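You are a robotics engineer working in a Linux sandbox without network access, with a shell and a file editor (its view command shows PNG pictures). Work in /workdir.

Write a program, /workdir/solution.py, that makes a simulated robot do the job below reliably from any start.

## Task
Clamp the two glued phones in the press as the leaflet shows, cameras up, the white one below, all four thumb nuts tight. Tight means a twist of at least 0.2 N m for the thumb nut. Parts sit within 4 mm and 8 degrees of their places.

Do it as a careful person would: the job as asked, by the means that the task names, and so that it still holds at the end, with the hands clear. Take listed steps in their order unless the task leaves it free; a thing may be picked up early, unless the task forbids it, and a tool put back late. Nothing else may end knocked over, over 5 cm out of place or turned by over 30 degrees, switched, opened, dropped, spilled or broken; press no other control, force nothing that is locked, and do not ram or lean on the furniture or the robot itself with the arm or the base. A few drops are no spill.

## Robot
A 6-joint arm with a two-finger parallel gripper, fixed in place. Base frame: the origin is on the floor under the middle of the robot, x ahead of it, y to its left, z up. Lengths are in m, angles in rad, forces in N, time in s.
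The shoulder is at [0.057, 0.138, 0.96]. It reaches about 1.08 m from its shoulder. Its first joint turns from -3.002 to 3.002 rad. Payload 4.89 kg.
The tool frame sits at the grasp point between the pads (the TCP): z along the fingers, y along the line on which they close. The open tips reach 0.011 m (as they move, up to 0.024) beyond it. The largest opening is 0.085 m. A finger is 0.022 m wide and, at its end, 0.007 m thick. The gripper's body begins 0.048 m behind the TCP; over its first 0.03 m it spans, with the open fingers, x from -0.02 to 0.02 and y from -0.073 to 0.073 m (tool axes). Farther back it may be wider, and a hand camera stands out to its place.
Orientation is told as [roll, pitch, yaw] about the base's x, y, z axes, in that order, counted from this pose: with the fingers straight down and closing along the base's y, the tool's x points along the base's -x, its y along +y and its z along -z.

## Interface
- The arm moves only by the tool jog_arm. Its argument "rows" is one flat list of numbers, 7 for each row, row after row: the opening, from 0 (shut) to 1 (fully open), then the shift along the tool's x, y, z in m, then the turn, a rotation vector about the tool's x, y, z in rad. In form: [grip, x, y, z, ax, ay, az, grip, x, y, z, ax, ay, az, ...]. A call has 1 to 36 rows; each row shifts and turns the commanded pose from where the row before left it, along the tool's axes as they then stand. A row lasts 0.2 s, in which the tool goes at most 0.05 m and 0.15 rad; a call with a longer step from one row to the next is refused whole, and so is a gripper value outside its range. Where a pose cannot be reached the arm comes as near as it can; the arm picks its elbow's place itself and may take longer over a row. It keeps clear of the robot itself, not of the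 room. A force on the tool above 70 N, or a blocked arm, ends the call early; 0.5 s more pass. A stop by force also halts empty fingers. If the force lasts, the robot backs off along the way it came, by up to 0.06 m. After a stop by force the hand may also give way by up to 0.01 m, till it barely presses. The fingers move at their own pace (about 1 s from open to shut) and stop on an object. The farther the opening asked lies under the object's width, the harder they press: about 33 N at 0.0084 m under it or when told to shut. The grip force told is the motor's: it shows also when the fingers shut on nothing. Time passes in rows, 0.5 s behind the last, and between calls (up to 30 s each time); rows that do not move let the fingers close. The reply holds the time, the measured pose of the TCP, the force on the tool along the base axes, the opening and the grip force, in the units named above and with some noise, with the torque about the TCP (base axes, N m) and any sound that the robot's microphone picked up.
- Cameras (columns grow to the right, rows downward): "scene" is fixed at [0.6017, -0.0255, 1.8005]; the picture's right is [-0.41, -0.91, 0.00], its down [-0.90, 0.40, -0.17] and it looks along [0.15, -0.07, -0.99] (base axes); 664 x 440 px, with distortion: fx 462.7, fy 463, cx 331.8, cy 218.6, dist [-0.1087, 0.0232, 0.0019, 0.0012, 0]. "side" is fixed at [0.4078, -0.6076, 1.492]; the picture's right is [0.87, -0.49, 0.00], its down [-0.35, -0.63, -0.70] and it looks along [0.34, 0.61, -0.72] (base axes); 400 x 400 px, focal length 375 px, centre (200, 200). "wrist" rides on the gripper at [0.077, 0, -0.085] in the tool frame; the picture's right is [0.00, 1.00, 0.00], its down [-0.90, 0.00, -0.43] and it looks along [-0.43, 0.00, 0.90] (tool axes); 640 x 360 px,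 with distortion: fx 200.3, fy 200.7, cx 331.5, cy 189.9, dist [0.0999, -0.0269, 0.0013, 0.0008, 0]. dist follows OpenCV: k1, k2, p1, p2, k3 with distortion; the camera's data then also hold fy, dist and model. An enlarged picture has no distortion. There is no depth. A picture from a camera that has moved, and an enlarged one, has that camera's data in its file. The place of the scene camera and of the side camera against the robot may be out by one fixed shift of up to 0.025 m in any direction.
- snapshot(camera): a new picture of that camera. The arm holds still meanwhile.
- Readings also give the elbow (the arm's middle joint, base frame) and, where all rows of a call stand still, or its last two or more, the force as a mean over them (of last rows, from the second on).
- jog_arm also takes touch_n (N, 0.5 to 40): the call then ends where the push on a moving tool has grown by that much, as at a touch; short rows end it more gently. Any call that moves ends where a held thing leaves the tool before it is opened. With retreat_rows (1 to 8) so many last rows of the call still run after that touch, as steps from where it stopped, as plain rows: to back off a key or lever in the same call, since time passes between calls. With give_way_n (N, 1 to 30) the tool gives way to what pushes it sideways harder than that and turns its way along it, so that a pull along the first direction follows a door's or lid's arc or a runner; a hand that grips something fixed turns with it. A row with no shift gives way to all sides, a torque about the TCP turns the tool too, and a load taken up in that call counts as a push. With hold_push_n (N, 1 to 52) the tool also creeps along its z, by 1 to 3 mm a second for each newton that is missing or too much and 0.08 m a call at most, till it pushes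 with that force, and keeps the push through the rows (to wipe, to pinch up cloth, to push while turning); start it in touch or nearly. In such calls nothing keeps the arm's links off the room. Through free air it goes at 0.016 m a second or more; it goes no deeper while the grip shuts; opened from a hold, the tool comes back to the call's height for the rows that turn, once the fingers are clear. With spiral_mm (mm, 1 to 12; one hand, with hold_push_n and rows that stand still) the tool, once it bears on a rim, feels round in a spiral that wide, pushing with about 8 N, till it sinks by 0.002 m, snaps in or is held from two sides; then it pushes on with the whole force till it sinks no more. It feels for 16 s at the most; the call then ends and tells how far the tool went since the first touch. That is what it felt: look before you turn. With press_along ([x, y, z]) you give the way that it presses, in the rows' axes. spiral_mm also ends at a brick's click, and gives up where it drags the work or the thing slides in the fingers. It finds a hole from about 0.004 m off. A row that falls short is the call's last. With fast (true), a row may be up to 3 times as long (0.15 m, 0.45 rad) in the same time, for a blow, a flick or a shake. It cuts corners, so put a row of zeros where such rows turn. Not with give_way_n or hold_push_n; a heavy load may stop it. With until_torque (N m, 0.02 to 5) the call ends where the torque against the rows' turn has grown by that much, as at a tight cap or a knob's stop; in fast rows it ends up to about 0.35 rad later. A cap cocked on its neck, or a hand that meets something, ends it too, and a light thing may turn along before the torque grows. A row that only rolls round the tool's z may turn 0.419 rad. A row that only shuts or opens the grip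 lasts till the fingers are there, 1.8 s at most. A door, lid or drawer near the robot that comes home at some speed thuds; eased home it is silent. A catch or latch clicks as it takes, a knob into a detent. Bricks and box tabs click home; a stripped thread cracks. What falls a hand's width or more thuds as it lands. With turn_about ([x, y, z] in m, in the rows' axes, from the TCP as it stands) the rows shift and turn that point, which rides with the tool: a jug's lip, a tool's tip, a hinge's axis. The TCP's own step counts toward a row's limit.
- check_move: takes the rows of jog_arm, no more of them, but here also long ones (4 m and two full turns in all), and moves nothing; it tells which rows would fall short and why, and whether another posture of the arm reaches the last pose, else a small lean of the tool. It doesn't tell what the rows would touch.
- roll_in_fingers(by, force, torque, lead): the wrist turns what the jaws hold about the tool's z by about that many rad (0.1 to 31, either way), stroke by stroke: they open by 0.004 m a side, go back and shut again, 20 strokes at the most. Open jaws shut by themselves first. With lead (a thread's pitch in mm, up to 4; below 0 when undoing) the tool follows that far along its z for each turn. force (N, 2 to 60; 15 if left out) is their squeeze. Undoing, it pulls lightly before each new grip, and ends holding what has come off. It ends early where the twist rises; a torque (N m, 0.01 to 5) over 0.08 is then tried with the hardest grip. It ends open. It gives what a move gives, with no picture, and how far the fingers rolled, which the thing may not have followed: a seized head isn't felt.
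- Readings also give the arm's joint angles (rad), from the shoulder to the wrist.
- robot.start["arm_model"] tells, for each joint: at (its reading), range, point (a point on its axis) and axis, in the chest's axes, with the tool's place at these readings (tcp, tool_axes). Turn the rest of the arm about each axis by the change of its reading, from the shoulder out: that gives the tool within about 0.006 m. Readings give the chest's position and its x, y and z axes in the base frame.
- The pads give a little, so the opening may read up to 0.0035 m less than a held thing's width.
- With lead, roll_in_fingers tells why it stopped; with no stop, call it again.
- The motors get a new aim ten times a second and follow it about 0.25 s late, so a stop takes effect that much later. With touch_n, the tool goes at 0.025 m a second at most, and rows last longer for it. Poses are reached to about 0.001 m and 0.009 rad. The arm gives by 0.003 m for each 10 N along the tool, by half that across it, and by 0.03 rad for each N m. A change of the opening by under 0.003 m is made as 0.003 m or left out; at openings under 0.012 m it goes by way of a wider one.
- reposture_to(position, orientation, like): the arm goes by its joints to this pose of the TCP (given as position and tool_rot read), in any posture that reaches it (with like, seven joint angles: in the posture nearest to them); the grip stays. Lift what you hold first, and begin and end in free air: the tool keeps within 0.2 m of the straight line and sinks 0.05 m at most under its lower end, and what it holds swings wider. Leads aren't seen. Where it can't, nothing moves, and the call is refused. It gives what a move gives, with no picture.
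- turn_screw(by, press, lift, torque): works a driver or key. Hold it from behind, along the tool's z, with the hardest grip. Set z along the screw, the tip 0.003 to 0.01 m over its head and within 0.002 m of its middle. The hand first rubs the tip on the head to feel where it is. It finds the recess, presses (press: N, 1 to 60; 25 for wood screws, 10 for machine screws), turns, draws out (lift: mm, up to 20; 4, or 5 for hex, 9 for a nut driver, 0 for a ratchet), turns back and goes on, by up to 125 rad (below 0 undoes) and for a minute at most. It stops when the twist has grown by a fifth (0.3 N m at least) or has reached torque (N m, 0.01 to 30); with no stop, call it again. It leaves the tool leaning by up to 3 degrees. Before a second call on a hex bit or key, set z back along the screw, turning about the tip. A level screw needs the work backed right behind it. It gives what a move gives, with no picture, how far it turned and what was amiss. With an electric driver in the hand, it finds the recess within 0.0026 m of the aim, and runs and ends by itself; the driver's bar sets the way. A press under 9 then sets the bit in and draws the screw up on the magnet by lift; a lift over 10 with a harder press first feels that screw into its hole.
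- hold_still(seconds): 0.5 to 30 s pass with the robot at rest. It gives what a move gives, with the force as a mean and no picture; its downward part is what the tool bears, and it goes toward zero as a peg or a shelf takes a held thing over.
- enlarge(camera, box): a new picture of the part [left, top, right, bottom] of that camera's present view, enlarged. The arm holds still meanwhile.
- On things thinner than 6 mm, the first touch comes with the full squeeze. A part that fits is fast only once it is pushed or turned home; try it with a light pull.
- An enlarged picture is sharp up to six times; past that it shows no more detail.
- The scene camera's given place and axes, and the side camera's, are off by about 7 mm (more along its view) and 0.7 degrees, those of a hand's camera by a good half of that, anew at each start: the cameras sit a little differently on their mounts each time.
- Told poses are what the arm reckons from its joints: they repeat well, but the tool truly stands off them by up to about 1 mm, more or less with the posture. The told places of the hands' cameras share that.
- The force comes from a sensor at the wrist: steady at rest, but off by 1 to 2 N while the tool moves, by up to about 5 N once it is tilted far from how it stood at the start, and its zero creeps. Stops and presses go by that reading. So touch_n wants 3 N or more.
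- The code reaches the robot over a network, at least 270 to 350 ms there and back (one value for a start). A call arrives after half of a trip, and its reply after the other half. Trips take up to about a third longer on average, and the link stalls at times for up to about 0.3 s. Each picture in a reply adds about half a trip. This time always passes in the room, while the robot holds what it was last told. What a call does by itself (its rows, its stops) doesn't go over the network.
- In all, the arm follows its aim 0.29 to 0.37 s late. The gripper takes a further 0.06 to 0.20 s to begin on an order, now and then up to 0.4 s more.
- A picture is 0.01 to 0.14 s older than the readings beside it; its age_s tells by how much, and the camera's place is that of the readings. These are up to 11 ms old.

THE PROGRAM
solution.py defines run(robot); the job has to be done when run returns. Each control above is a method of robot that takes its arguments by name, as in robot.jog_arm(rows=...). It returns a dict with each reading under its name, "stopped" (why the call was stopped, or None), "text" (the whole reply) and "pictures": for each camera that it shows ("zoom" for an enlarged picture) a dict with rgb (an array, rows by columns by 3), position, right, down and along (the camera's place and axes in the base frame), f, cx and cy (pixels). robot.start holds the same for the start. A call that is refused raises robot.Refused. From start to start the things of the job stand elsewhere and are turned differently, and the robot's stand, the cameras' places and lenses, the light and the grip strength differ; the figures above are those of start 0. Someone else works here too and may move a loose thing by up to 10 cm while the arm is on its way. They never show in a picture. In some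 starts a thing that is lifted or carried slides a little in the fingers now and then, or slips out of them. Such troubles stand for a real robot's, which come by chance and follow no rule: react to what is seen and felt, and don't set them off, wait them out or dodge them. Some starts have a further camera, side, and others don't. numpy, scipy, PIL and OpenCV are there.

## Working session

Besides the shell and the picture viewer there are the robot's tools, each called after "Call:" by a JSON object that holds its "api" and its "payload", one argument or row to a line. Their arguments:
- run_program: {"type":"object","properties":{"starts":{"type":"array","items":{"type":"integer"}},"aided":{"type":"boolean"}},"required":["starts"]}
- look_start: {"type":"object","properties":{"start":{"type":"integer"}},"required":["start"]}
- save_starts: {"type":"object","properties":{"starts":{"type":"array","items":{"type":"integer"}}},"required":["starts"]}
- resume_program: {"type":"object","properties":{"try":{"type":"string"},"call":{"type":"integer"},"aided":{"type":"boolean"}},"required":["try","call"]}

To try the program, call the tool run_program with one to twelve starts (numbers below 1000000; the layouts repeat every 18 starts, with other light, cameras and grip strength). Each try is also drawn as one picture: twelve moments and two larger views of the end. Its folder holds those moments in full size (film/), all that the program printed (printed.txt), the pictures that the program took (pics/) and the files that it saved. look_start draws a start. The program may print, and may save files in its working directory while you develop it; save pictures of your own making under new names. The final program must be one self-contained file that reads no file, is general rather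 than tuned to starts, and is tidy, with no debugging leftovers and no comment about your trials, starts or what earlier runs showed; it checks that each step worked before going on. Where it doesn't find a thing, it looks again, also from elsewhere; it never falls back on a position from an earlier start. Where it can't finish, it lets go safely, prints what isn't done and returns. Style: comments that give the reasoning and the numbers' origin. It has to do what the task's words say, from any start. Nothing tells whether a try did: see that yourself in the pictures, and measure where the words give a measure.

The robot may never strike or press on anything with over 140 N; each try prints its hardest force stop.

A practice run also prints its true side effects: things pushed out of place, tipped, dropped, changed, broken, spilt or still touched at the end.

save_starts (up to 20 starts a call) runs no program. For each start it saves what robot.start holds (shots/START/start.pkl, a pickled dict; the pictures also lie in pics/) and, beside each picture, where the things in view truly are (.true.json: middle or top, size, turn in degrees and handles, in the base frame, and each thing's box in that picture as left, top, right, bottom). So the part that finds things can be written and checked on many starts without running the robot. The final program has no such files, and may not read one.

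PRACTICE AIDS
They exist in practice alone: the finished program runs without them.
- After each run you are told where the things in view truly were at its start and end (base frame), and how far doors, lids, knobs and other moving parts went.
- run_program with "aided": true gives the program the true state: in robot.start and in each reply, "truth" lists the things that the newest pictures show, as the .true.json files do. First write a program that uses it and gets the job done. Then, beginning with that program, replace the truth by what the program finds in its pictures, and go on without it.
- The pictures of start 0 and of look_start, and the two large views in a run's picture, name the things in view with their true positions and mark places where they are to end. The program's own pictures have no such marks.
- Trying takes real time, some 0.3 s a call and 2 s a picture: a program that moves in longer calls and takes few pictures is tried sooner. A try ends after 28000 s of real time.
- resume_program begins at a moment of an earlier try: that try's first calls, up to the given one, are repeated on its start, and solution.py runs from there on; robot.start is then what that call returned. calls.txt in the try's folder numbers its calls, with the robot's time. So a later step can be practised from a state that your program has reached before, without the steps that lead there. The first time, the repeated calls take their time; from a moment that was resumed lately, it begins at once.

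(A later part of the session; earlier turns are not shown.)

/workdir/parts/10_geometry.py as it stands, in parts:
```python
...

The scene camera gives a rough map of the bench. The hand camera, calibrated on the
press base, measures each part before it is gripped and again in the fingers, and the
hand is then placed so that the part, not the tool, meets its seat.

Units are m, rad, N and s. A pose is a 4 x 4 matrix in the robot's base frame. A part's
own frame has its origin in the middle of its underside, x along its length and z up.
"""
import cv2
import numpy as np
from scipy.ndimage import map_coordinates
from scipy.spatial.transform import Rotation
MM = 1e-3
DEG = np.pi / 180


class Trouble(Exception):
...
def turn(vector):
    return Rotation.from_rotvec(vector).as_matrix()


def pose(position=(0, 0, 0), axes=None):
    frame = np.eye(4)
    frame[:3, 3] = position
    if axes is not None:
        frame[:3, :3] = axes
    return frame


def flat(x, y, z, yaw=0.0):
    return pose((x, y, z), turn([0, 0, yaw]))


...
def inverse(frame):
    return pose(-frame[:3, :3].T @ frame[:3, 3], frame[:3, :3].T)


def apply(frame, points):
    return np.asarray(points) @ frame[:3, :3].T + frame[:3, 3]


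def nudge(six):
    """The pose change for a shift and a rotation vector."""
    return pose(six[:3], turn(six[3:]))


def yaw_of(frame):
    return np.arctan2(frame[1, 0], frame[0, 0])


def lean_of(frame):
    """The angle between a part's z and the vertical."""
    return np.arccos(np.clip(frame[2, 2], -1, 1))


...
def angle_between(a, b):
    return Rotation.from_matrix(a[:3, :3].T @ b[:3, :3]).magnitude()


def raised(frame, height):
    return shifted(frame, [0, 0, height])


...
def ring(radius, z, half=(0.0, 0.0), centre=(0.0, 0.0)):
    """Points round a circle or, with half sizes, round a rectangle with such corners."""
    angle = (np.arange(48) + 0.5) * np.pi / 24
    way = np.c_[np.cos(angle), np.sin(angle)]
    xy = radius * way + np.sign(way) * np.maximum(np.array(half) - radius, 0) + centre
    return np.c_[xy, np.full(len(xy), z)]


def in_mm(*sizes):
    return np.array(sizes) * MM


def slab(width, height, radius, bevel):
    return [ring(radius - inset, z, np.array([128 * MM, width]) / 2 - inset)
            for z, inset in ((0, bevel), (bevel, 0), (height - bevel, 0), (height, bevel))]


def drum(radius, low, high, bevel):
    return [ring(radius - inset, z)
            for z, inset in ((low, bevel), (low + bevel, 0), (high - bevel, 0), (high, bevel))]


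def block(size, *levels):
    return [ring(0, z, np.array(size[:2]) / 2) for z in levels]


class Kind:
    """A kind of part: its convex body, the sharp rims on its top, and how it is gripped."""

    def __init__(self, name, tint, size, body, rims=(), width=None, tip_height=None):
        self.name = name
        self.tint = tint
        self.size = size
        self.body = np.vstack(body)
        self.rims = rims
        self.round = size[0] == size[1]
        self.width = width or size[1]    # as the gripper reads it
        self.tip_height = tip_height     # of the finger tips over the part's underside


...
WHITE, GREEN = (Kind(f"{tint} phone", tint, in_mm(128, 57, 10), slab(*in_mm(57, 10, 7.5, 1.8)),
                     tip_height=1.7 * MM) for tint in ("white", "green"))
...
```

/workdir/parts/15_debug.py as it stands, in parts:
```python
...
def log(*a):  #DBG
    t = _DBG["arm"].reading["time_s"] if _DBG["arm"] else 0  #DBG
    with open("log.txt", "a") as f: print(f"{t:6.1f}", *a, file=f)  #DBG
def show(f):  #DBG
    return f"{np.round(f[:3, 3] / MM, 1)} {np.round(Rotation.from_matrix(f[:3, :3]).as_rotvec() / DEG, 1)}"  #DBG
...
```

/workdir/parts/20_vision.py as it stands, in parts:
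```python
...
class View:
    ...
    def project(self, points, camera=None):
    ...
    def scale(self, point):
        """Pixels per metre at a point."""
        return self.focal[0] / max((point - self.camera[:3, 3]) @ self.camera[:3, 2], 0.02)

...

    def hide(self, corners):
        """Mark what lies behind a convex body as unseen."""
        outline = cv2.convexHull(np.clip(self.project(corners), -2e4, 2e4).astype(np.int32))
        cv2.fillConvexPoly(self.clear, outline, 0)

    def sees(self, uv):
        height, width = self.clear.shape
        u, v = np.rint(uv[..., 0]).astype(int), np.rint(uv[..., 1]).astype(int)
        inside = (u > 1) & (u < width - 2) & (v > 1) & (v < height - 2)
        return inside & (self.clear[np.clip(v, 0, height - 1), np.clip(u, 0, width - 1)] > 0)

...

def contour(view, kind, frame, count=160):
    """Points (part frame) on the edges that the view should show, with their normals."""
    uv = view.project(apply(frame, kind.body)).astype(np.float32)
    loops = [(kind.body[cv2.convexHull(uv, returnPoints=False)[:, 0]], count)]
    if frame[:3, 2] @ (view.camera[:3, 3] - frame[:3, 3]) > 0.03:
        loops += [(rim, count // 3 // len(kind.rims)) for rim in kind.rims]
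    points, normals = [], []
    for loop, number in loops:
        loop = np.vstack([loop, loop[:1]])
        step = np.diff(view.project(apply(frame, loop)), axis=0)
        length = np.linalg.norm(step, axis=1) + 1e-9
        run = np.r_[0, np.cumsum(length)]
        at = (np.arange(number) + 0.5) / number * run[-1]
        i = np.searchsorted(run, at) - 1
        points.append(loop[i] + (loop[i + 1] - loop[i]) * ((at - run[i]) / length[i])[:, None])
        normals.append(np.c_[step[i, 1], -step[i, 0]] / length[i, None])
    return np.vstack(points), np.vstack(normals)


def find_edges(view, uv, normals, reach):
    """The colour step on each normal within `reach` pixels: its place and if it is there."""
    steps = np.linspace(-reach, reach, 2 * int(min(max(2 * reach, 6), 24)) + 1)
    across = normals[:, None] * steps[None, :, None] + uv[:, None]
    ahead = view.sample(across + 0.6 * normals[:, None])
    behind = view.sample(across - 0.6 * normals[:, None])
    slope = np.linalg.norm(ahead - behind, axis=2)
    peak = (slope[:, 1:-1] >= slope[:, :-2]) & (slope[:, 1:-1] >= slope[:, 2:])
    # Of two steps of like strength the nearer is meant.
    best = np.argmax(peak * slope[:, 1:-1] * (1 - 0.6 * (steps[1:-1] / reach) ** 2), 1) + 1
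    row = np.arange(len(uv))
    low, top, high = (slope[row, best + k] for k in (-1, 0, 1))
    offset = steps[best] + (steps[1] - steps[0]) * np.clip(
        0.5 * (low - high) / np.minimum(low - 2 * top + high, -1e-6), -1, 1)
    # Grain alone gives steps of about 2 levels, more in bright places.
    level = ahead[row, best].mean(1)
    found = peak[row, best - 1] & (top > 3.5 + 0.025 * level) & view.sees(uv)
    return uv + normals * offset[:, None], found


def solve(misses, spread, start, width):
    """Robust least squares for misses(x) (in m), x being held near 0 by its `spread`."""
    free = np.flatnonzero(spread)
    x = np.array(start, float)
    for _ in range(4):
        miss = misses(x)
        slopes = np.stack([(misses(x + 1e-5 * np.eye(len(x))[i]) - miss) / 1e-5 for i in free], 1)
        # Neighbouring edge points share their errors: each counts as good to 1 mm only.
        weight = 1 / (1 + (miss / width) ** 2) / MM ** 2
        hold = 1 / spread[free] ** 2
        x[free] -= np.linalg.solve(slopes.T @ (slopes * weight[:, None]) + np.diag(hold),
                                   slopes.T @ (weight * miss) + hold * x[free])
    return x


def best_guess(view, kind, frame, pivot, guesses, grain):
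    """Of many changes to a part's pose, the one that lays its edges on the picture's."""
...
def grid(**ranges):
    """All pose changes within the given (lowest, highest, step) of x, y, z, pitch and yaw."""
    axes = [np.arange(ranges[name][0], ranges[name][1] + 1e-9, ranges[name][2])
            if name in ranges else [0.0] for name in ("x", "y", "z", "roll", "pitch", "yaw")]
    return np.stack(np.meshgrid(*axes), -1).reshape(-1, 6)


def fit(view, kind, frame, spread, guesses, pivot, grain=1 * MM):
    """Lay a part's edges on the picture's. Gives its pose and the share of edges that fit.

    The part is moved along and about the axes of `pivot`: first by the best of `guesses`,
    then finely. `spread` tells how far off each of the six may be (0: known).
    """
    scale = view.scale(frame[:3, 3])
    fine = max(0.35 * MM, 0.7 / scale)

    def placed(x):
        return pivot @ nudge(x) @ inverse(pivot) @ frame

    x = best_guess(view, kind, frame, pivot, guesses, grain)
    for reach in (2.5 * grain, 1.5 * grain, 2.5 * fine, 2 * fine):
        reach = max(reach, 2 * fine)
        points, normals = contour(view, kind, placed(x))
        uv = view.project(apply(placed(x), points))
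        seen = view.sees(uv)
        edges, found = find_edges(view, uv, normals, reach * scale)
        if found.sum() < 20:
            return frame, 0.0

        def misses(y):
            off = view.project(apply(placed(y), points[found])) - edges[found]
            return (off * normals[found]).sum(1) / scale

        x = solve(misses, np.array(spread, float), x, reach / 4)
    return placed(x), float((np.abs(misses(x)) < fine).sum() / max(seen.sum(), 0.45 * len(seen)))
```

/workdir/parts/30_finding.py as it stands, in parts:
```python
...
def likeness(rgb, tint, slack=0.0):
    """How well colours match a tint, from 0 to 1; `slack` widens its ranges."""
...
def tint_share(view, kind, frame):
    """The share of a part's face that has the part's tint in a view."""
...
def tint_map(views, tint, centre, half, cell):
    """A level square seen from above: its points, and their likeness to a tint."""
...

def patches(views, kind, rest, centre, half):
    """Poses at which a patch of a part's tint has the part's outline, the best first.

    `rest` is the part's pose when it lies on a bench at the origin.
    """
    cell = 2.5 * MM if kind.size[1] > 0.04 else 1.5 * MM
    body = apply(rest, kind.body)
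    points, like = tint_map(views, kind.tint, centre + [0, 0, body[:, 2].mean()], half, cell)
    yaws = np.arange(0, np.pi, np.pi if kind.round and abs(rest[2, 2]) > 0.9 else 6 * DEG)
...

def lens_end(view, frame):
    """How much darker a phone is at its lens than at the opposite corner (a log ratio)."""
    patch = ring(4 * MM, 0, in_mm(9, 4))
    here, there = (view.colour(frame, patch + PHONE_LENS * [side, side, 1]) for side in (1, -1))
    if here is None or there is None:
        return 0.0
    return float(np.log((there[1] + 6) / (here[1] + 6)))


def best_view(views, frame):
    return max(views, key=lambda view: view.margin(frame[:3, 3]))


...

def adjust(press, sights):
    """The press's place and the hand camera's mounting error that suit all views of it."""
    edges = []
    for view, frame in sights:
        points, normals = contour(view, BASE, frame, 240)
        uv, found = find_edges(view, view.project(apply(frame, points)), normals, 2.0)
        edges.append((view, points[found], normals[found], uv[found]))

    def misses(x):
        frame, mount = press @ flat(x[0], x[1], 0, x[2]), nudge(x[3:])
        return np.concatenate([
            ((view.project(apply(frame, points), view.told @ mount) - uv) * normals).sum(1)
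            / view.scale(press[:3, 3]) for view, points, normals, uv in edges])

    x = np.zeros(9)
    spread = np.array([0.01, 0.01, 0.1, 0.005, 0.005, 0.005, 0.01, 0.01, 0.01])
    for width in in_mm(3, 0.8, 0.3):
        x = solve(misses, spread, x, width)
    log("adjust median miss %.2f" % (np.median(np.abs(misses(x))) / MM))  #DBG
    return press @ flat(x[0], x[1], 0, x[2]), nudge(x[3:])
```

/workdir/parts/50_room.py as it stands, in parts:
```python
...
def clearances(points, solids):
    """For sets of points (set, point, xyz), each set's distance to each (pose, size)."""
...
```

```bash
cd /workdir && cp -r parts parts_v1 && python3 - <<'EOF'
import re
p='parts/10_geometry.py'; s=open(p).read()
s=s.replace('''The scene camera gives a rough map of the bench. The hand camera, calibrated on the
press base, measures each part before it is gripped and again in the fingers, and the
hand is then placed so that the part, not the tool, meets its seat.
''','''The scene camera gives a rough map of the bench. The hand camera, calibrated on the
press base, measures each part before it is gripped and again in the fingers, and the
hand is then placed so that the part, not the tool, meets its seat. A part that has been
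moved or has slipped out is sought from several sides, gripped as it lies and, if need be,
set upright on the mat first.
''')
s=s.replace('''import cv2
import numpy as np
''','''from collections import namedtuple
from functools import lru_cache
from itertools import product

import cv2
import numpy as np
''')
s=s.replace('''DEG = np.pi / 180
''','''DEG = np.pi / 180
UP = np.array([0.0, 0.0, 1.0])
''')
s=s.replace('''def pose(position''','''def turn_between(a, b):
    """The shortest rotation vector from one unit vector to another."""
    axis = np.cross(a, b)
    return axis / max(np.linalg.norm(axis), 1e-9) * np.arccos(np.clip(np.dot(a, b), -1, 1))


def heading(yaw):
    return np.array([np.cos(yaw), np.sin(yaw), 0.0])


def pose(position''',1)
s=s.replace('''def yaw_of(frame):''','''def change(start, end):
    """The shift and rotation vector from one pose to another, in the first one's axes."""
    step = inverse(start) @ end
    return np.r_[step[:3, 3], Rotation.from_matrix(step[:3, :3]).as_rotvec()]


def yaw_of(frame):''')
s=s.replace('''    return Rotation.from_matrix(a[:3, :3].T @ b[:3, :3]).magnitude()''','''    return np.linalg.norm(change(a, b)[3:])''')
i=s.index('class Kind:')
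s=s[:i]+'''def filling(size, grow=0.0):
    """Points all through a box or a drum, and which of them lie on its sides."""
    counts = np.rint(size / np.cbrt(size.prod() / 100)).astype(int).clip(2) + 1
    unit = np.stack(np.meshgrid(*(np.linspace(-1, 1, n) for n in counts)), -1).reshape(-1, 3)
    outward = np.abs(unit[:, :2]).max(1)
    if size[0] == size[1]:
        unit[:, :2] *= (outward / np.hypot(*unit[:, :2].T).clip(1e-9))[:, None]
    return unit * (size / 2 + grow) + UP * size[2] / 2, outward == 1


class Kind:
    """A kind of part: its colour, its shape and how it is gripped.

    `pieces` are the corners of its convex pieces, the main one first; `blocks` are the same
    as (z, size) of boxes and drums; `rims` are sharp edges on its top and its underside.
    """

    def __init__(self, name, tint, size, pieces, blocks=None, rims=(), width=None,
                 tip_height=None, reversible=False):
        self.name = name
        self.tint = tint
        self.size = size
        self.pieces = [np.vstack(piece) for piece in pieces]
        self.body = self.pieces[0]
        self.middle = UP * (self.body[:, 2].min() + self.body[:, 2].max()) / 2
        self.blocks = blocks or [(0, size)]
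        self.rims = rims
        self.round = size[0] == size[1]
        self.width = width or size[1]    # as the gripper reads it
        self.tip_height = tip_height     # of the finger tips over the part's underside
        self.reversible = reversible     # the same either way up

    def turned_over(self, frame):
        return frame @ pose(2 * self.middle, turn([np.pi, 0, 0]))


# ---------------------------------------------------------------- the kit

# All sizes are measured in calibrated hand camera pictures. The press's x points to the
# right as seen from the robot, its y to the leaflet; heights count from the bench top.
BASE_SIZE = in_mm(180.3, 100.3, 18)
PIN_HOLES = in_mm((-70, 0, 6), (70, 0, 6))                 # where a seated pin's foot is
RACK_SIZE = in_mm(80, 28, 18)
RACK_HOLES = in_mm((-20, 0, 4), (20, 0, 4))
STUDS = in_mm((48, 33.5), (-48, -33.5), (-48, 33.5), (48, -33.5))    # in crosswise order
STUD_SIZE = in_mm(8, 8, 92.6)
THREAD_PITCH = 1.25 * MM                                   # M8
PLATE_SIZE = in_mm(132, 90.4, 6)
PHONE_LENS = in_mm(-45, 16, 10)                            # far left corner in the leaflet

BASE = Kind("press base", "grey", BASE_SIZE, [block(BASE_SIZE, BASE_SIZE[2])])
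RACK = Kind("pin rack", "dark", RACK_SIZE, [block(RACK_SIZE, 0, RACK_SIZE[2])])
PAD = Kind("silicone pad", "red", in_mm(128, 57, 8), [slab(*in_mm(57, 8, 7, 1))],
           width=55 * MM, tip_height=1.5 * MM, reversible=True)
SQUEEZED_PAD = Kind(PAD.name, "red", PAD.size, [slab(*in_mm(54.8, 8, 7, 1))])
PHONES = WHITE, GREEN = [
    Kind(f"{tint} phone", tint, in_mm(128, 57, 10), [slab(*in_mm(57, 10, 7.5, 1.8))],
         tip_height=1.7 * MM) for tint in ("white", "green")]
PLATE = Kind("press plate", "dark", PLATE_SIZE,
             [block(PLATE_SIZE, 0, PLATE_SIZE[2]), drum(*in_mm(12, 6, 32, 1))],
             blocks=[(0, PLATE_SIZE), (6 * MM, in_mm(24, 24, 26))],
             rims=[ring(5.1 * MM, z, centre=stud) for stud in STUDS for z in in_mm(0, 6)],
             width=24 * MM, tip_height=11 * MM)
PIN = Kind("stop pin", "brass", in_mm(10, 10, 54), [drum(*in_mm(5, 0, 54, 1.2))],
           rims=[ring(3.7 * MM, z) for z in in_mm(0, 54)], tip_height=36 * MM, reversible=True)
SLEEVE = Kind("buffer sleeve", "brass", in_mm(18, 18, 14), [drum(*in_mm(9.1, 0, 14, 0.8))],
              rims=[ring(4.4 * MM, z) for z in in_mm(0, 14)], tip_height=2.5 * MM, reversible=True)
NUT = Kind("thumb nut", "brass", in_mm(27, 27, 15),
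           [drum(*in_mm(13.1, 5, 15, 0.4)), drum(*in_mm(8, 0, 5, 0.4))],
           blocks=[(5 * MM, in_mm(27, 27, 10)), (0, in_mm(16, 16, 5))],
           rims=[ring(4.3 * MM, z) for z in in_mm(0, 15)], width=26 * MM, tip_height=3 * MM)
# An A3 sheet on a stand, leaning back by 25 degrees.
LEAFLET = Kind("leaflet", "white", in_mm(420, 1, 297),
               [[in_mm((x, 0, 0), (x, 125.5, 269)) for x in (-210, 210)]])


class Part:
    """A part and its pose: on the bench, or in the hand's frame while it is held."""

    def __init__(self, kind, frame, strayed=False):
        self.kind = kind
        self.frame = frame
        self.strayed = strayed           # found by a search: it may lie anyhow
        self.lens_evidence = 0.0

    def middle(self):
        return apply(self.frame, self.kind.middle)

    def outline(self):
        return apply(self.frame, np.vstack(self.kind.pieces))

    def solids(self):
        return [(self.frame @ pose(UP * z), size) for z, size in self.kind.blocks]

    def cloud(self, grow=0.0):
        return np.vstack([apply(frame, filling(size, grow)[0]) for frame, size in self.solids()])

    def note_lens(self, view, hand=np.eye(4)):
        """Turn a phone's frame end for end if its lens is seen at the other end."""
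        if self.kind in PHONES:
            # Glare can whiten the lens in one view, so all views count together.
            self.lens_evidence += lens_end(view, hand @ self.frame)
            if self.lens_evidence < 0:
                self.frame = self.frame @ flat(0, 0, 0, np.pi)
                self.lens_evidence *= -1
'''
open(p,'w').write(s)

p='parts/20_vision.py'; s=open(p).read()
i=s.index('    def hide(self, corners):'); j=s.index('    def sees(')
s=s[:i]+'''    def paint(self, image, corners, value):
        """Fill a convex body's outline in an image of this view's size."""
        outline = cv2.convexHull(np.clip(self.project(corners), -2e4, 2e4).astype(np.int32))
        cv2.fillConvexPoly(image, outline, value)

    def hide(self, corners):
        """Mark what lies behind a convex body as unseen."""
        self.paint(self.clear, corners, 0)

    def facing(self, frame):
        """Which face of a part is in view: 1 its top, -1 its underside, 0 neither."""
        height = frame[:3, 2] @ (self.camera[:3, 3] - frame[:3, 3])
        return np.sign(height) * (abs(height) > 0.05)

'''+s[j:]
i=s.index('def contour('); j=s.index('def find_edges(')
s=s[:i]+'''def contour(view, kind, frame, count=160):
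    """Points (part frame) on the edges that the view should show, with their normals."""
    def seen(points):
        return view.project(apply(frame, points)).astype(np.float32)

    def spaced(loop, number):
        loop = np.vstack([loop, loop[:1]])
        step = np.diff(seen(loop).astype(float), axis=0)
        length = np.linalg.norm(step, axis=1) + 1e-9
        run = np.r_[0, np.cumsum(length)]
        at = (np.arange(number) + 0.5) / number * run[-1]
        i = np.searchsorted(run, at) - 1
        return np.c_[loop[i] + (loop[i + 1] - loop[i]) * ((at - run[i]) / length[i])[:, None],
                     np.c_[step[i, 1], -step[i, 0]] / length[i, None]]

    hulls = [piece[cv2.convexHull(seen(piece), returnPoints=False)[:, 0]] for piece in kind.pieces]
    edges = [spaced(hull, number) for hull, number in zip(hulls, (count, count // 2))]
    if len(hulls) > 1:
        # Only the outline of both pieces together is sure to show.
        edges = [edge[[cv2.pointPolygonTest(other, uv.tolist(), False) < 0 for uv in seen(edge[:, :3])]]
                 for edge, other in zip(edges, map(seen, hulls[::-1]))]
    rims = [rim for rim in kind.rims if (1 if rim[0, 2] else -1) == view.facing(frame)]
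    edges = np.vstack(edges + [spaced(rim, count // 3 // len(rims)) for rim in rims])
    return edges[:, :3], edges[:, 3:]


'''+s[j:]
s=s.replace('''def solve(misses''','''class Edges:
    """The edges that a view shows within `reach` of where a part's should be."""

    def __init__(self, view, kind, frame, reach, count=160):
        self.view = view
        self.scale = view.scale(frame[:3, 3])
        points, normals = contour(view, kind, frame, count)
        uv = view.project(apply(frame, points))
        self.expected = max(view.sees(uv).sum(), 0.45 * len(uv))
        uv, found = find_edges(view, uv, normals, reach * self.scale)
        self.points, self.normals, self.uv = points[found], normals[found], uv[found]

    def misses(self, frame, camera=None):
        off = self.view.project(apply(frame, self.points), camera) - self.uv
        return (off * self.normals).sum(1) / self.scale


def solve(misses''',1)
i=s.index('def fit(')
s=s[:i]+'''def fit(views, kind, frame, spread, pivot, guesses=None, grain=1 * MM):
    """Lay a part's edges on the pictures'. Gives its pose and the share of edges that fit.

    The part is moved along and about the axes of `pivot`: first by the best of `guesses`,
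    then finely. `spread` tells how far off each of the six may be (0: known).
    """
    # Views from different postures of the arm agree to about 1 mm only.
    fine = max(0.35 * MM if len(views) == 1 else 0.9 * MM, 0.7 / views[0].scale(frame[:3, 3]))
    local = inverse(pivot) @ frame

    def placed(x):
        return pivot @ nudge(x) @ local

    def misses(x):
        at = placed(x)
        return np.concatenate([edge.misses(at) for edge in edges])

    x = np.zeros(6) if guesses is None else best_guess(views[0], kind, frame, pivot, guesses, grain)
    for reach in np.maximum([2.5 * grain, 1.5 * grain, 2.5 * fine, 0], 2 * fine):
        edges = [Edges(view, kind, placed(x), reach) for view in views]
        if len(misses(x)) < 20:
            return frame, 0.0
        x = solve(misses, np.array(spread, float), x, reach / 4)
    return placed(x), float((np.abs(misses(x)) < fine).sum() / sum(edge.expected for edge in edges))
'''
open(p,'w').write(s)

p='parts/30_finding.py'; s=open(p).read()
i=s.index('def patches('); j=s.index('def lens_end(')
s=s[:i]+'''def patches(views, kind, centre, half):
    """Resting poses at which a patch of a part's tint has the part's outline, the best first."""
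    cell = 1.5 * MM if kind.size[1] < 0.04 else 2.5 * MM
    points, like = tint_map(views, kind.tint, centre + kind.middle, half, cell)
    yaws = np.arange(0, np.pi, np.pi if kind.round else 6 * DEG)
    radius = int(np.linalg.norm(kind.body[:, :2], axis=1).max() / cell) + 6
    scores = []
    for yaw in yaws:
        outline = apply(flat(0, 0, 0, yaw), kind.body)[:, :2] / cell + radius
        outside = np.ones((2 * radius + 1,) * 2, np.uint8)
        cv2.fillConvexPoly(outside, cv2.convexHull(np.rint(outline).astype(np.int32)), 0)
        gap = cv2.distanceTransform(outside, cv2.DIST_L2, 3)
        inside, band = gap == 0, (gap > 1.5) & (gap < 4.5)
        scores.append(cv2.filter2D(like, -1, inside / inside.sum() - band / band.sum()))
    score, best = np.max(scores, 0), np.argmax(scores, 0)
    found = []
    while score.max() > 0.4 and len(found) < 24:
        row, column = np.unravel_index(np.argmax(score), score.shape)
        frame = flat(*points[row, column, :2], centre[2], yaws[best[row, column]])
        found.append((float(score[row, column]), frame))
        # No second part can have its middle within half a width of this one.
        outline = (apply(frame, kind.body) - points[0, 0])[:, :2] / cell
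        outline = cv2.convexHull(np.rint(outline).astype(np.int32))
        cv2.fillConvexPoly(score, outline, 0)
        cv2.polylines(score, [outline], True, 0, int(0.8 * kind.size[1] / cell))
        score[row, column] = 0
    return found


def refine(view, kind, frame, leeway, depth=1 * MM):
    """Fit a resting part that may be `leeway` off. Gives its pose and a score up to 1."""
    grain = max(1 * MM, 1 / view.scale(frame[:3, 3]), leeway / 10)
    ranges = {name: (-leeway, leeway, grain) for name in "xy"}
    if kind.size[0] > 0.1:
        # Shifted along its length, a long part still fits its two long edges.
        ranges["x"] = (-3 * leeway, 3 * leeway, 1.5 * grain)
    if not kind.round:
        ranges["yaw"] = (-6 * DEG, 6 * DEG, 1.5 * DEG)
    frame, share = fit([view], kind, frame, [leeway, leeway, depth, 0, 0, 0.1 * (not kind.round)],
                       frame, grid(**ranges), grain)
    return frame, share * min(1.0, 0.25 + 1.5 * tint_share(view, kind, frame))


def find(views, kind, centre, half, depth=2 * MM):
    """All resting parts of a kind within `half` of a point of the bench, as (score, pose).

    Real parts score 0.45 and more; the leaflet's drawings and other look-alikes stay
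    near 0.3.
    """
    found = []
    for match, frame in patches(views, kind, centre, half):
        frame, score = refine(best_view(views, frame), kind, frame, 6 * MM, depth)
        found.append((match * score, frame))
    return sorted((pair for pair in found if pair[0] > 0.3), key=lambda pair: -pair[0])


def blots(views, kind, centre, half):
    """Points of the bench with much of a part's tint round them, the plainest first."""
    cell = 2 * MM
    points, like = tint_map(views, kind.tint, centre + kind.middle / 2, half, cell)
    like = cv2.blur(like, (int(0.7 * kind.size[1] / cell) + 1,) * 2)
    while like.max() > 0.35:
        row, column = np.unravel_index(np.argmax(like), like.shape)
        cv2.circle(like, (int(column), int(row)), int(0.1 / cell), 0, -1)
        yield points[row, column]


'''+s[j:]
s=s.replace('''    if here is None or there is None:
        return 0.0''','''    if here is None or there is None or view.facing(frame) < 1:
        return 0.0''')
i=s.index('def adjust(')
s=s[:i]+'''def adjust(press, sights, depth):
    """The press's place and the hand camera's mounting error that suit all views of it."""
    edges = [Edges(view, BASE, frame, 2 / view.scale(frame[:3, 3]), 240) for view, frame in sights]

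    def misses(x):
        frame, mount = press @ flat(*x[:4]), nudge(x[4:])
        return np.concatenate([edge.misses(frame, edge.view.told @ mount) for edge in edges])

    x = np.zeros(10)
    spread = np.array([0.01, 0.01, depth, 0.1, 0.005, 0.005, 0.005, 0.01, 0.01, 0.01])
    for width in in_mm(3, 0.8, 0.3):
        x = solve(misses, spread, x, width)
    log("adjust median miss %.2f dz %.1f" % (np.median(np.abs(misses(x))) / MM, x[2] / MM))  #DBG
    return press @ flat(*x[:4]), nudge(x[4:])


# ---------------------------------------------------------------- finding a part that lies anyhow

SEARCH_HALF = 140 * MM               # a thing may have been moved by 10 cm
UNDECIDED = 0.35                     # the likeness of what is hidden, or is a known part


class Space:
    """The space over a spot of the bench, with each cell's likeness to a part's tint.

    A cell inside the part has that tint from all sides; a cell beside it only from some.
    """

    def __init__(self, views, kind, spot, known, solids):
        self.cell = 2 * MM if kind.round else 3 * MM
        self.corner = spot - [SEARCH_HALF + 20 * MM, SEARCH_HALF + 20 * MM, 2 * self.cell]
        extent = np.r_[2 * (spot - self.corner)[:2], 110 * MM + kind.size.max() / 2]
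        self.shape = (extent / self.cell).astype(int)
        self.points = self.corner + self.cell * np.indices(self.shape).reshape(3, -1).T
        self.like = np.mean([self.seen_in(view, kind, known) for view in views], 0)
        # Nothing can lie inside the bench, the press or another part.
        likely = np.flatnonzero(self.like > 0.2)
        for solid in solids:
            self.like[likely[clearances(self.points[likely], [solid])[0] < -1 * MM]] = 0
        self.like[self.points[:, 2] < spot[2] - 1 * MM] = -0.5

    def seen_in(self, view, kind, known):
        # A phone that lies on its back shows its dark screen.
        tints = [kind.tint] + ["dark"] * (kind in PHONES)
        like = np.max([likeness(view.soft, tint, 0.4) for tint in tints], 0)
        explained = 1 - view.clear
        for part in known:
            alike = part.kind.tint in tints or (part.kind is BASE and kind is WHITE)
            view.paint(explained, part.cloud(1.5 * MM * alike), int(alike))
        like = np.where(explained, np.minimum(like, UNDECIDED), like)
        like[view.clear == 0] = UNDECIDED
        uv = view.project(self.points).clip(-10, 1e4).astype(np.float32).reshape(-1, self.shape[2], 2)
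        return cv2.remap(like.astype(np.float32), uv, None, cv2.INTER_LINEAR,
                         borderValue=UNDECIDED).ravel()

    def mean_over(self, points, places, axes):
        """The mean likeness at a part's points, for many poses of it."""
        cells = np.rint((points @ axes.transpose(0, 2, 1) + places[:, None] - self.corner) / self.cell)
        return self.like[np.ravel_multi_index(cells.astype(int).T, self.shape, "clip")].mean(0)

    def likely_poses(self, kind):
        """The poses at which the part fills the tinted cells best, by many small climbs."""
        model = Part(kind, pose(-kind.middle))
        (frame, size), *_ = model.solids()
        around, sides = filling(size, 2 * self.cell)
        inside, beside = model.cloud(-1 * MM), apply(frame, around[sides])

        def score(places, axes):
            return self.mean_over(inside, places, axes) - 0.4 * self.mean_over(beside, places, axes)

        chance = np.random.default_rng(0)
        weight = self.like.clip(0).astype(float) ** 8 + 1e-12
        places = self.points[chance.choice(len(weight), 4000, p=weight / weight.sum())]
        axes = Rotation.from_quat(chance.normal(size=(len(places), 4))).as_matrix()
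        scores = score(places, axes)
        for count, stride in ((600, 1.0), (300, 0.5), (150, 0.25), (100, 0.1)):
            best = np.argsort(-scores)[:count]
            places, axes, scores = places[best], axes[best], scores[best]
            for _ in range(40):
                # Steps are scaled by the part's own extent along each of its axes.
                step = chance.normal(size=(2, count, 3)) * stride * chance.random((2, count, 1))
                new_places = places + np.einsum("nij,nj->ni", axes, step[0] * (kind.size / 5 + 4 * MM))
                new_axes = axes @ turn(0.5 * step[1])
                new_scores = score(new_places, new_axes)
                better = new_scores > scores
                places[better], axes[better] = new_places[better], new_axes[better]
                scores[better] = new_scores[better]
        chosen = []
        for i in np.argsort(-scores):
            if all(np.linalg.norm(places[i] - places[j]) > 8 * MM
                   or abs(axes[i][:, 2] @ axes[j][:, 2]) < np.cos(20 * DEG) for j in chosen):
                chosen.append(i)
        return [(self.mean_over(inside, places[[i]], axes[[i]])[0],
                 pose(places[i], axes[i]) @ model.frame) for i in chosen[:5]]


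def make_out(views, kind, spot, known, solids):
    """The part of a kind that the views show best beside the known ones, and its score."""
    found = []
    for like, frame in Space(views, kind, spot, known, solids).likely_poses(kind):
        for frame in [frame] + [kind.turned_over(frame)] * (kind in (NUT, PLATE)):
            for grain in in_mm(2.5, 1):
                frame, share = fit(views, kind, frame, [0.01] * 3 + [0.3, 0.3, 0.3 * (not kind.round)],
                                   frame @ pose(kind.middle), grain=grain)
            part = Part(kind, frame, strayed=True)
            sunk = max(spot[2] - part.outline()[:, 2].min(), -clearances(part.middle()[None], solids).min())
            log("   hypothesis like %.2f share %.2f sunk %.1f lean %.0f" % (like, share, sunk / MM, lean_of(frame) / DEG), np.round(part.middle() / MM))  #DBG
            found.append((share * min(1.0, like / 0.6) * (sunk < 2.5 * MM), part))
    score, part = max(found, key=lambda pair: pair[0])
    if kind.reversible and part.frame[2, 2] < 0:
        part.frame = kind.turned_over(part.frame)
    if kind in PHONES:
        # Its top is the face that shows a lens; if the upper face has none, it is the screen.
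        upward = part.frame if part.frame[2, 2] > 0 else kind.turned_over(part.frame)
        ends = [lens_end(view, upward) for view in views if view.facing(upward) > 0]
        part.frame = upward if abs(sum(ends)) > 0.25 * len(ends) else kind.turned_over(upward)
        for view in views:
            part.note_lens(view)
        log("   lens", np.round(ends, 2))  #DBG
    return score, part


def settled(part, level):
    """A fitted pose without its small errors: within 4 degrees of level or plumb, it is so."""
    kind, frame = part.kind, part.frame
    lean = lean_of(frame)
    excess = lean - np.rint(lean / (90 * DEG)) * 90 * DEG
    towards_up = turn_between(frame[:3, 2], UP) / max(lean, 1e-9)
    if abs(excess) < 4 * DEG:
        frame = pose(part.middle(), turn(towards_up * excess) @ frame[:3, :3]) @ pose(-kind.middle)
    if kind.round and 4 * DEG < lean < 176 * DEG:
        # Its turn about its own axis is free: let its x be level.
        frame = frame @ flat(0, 0, 0, np.arctan2(towards_up @ frame[:3, 1], towards_up @ frame[:3, 0]))
    height = Part(kind, frame).outline()[:, 2].min() - level
    return raised(frame, -height) if height < 1.5 * MM else frame
'''
open(p,'w').write(s)
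EOF
```

```text
(no output)
```

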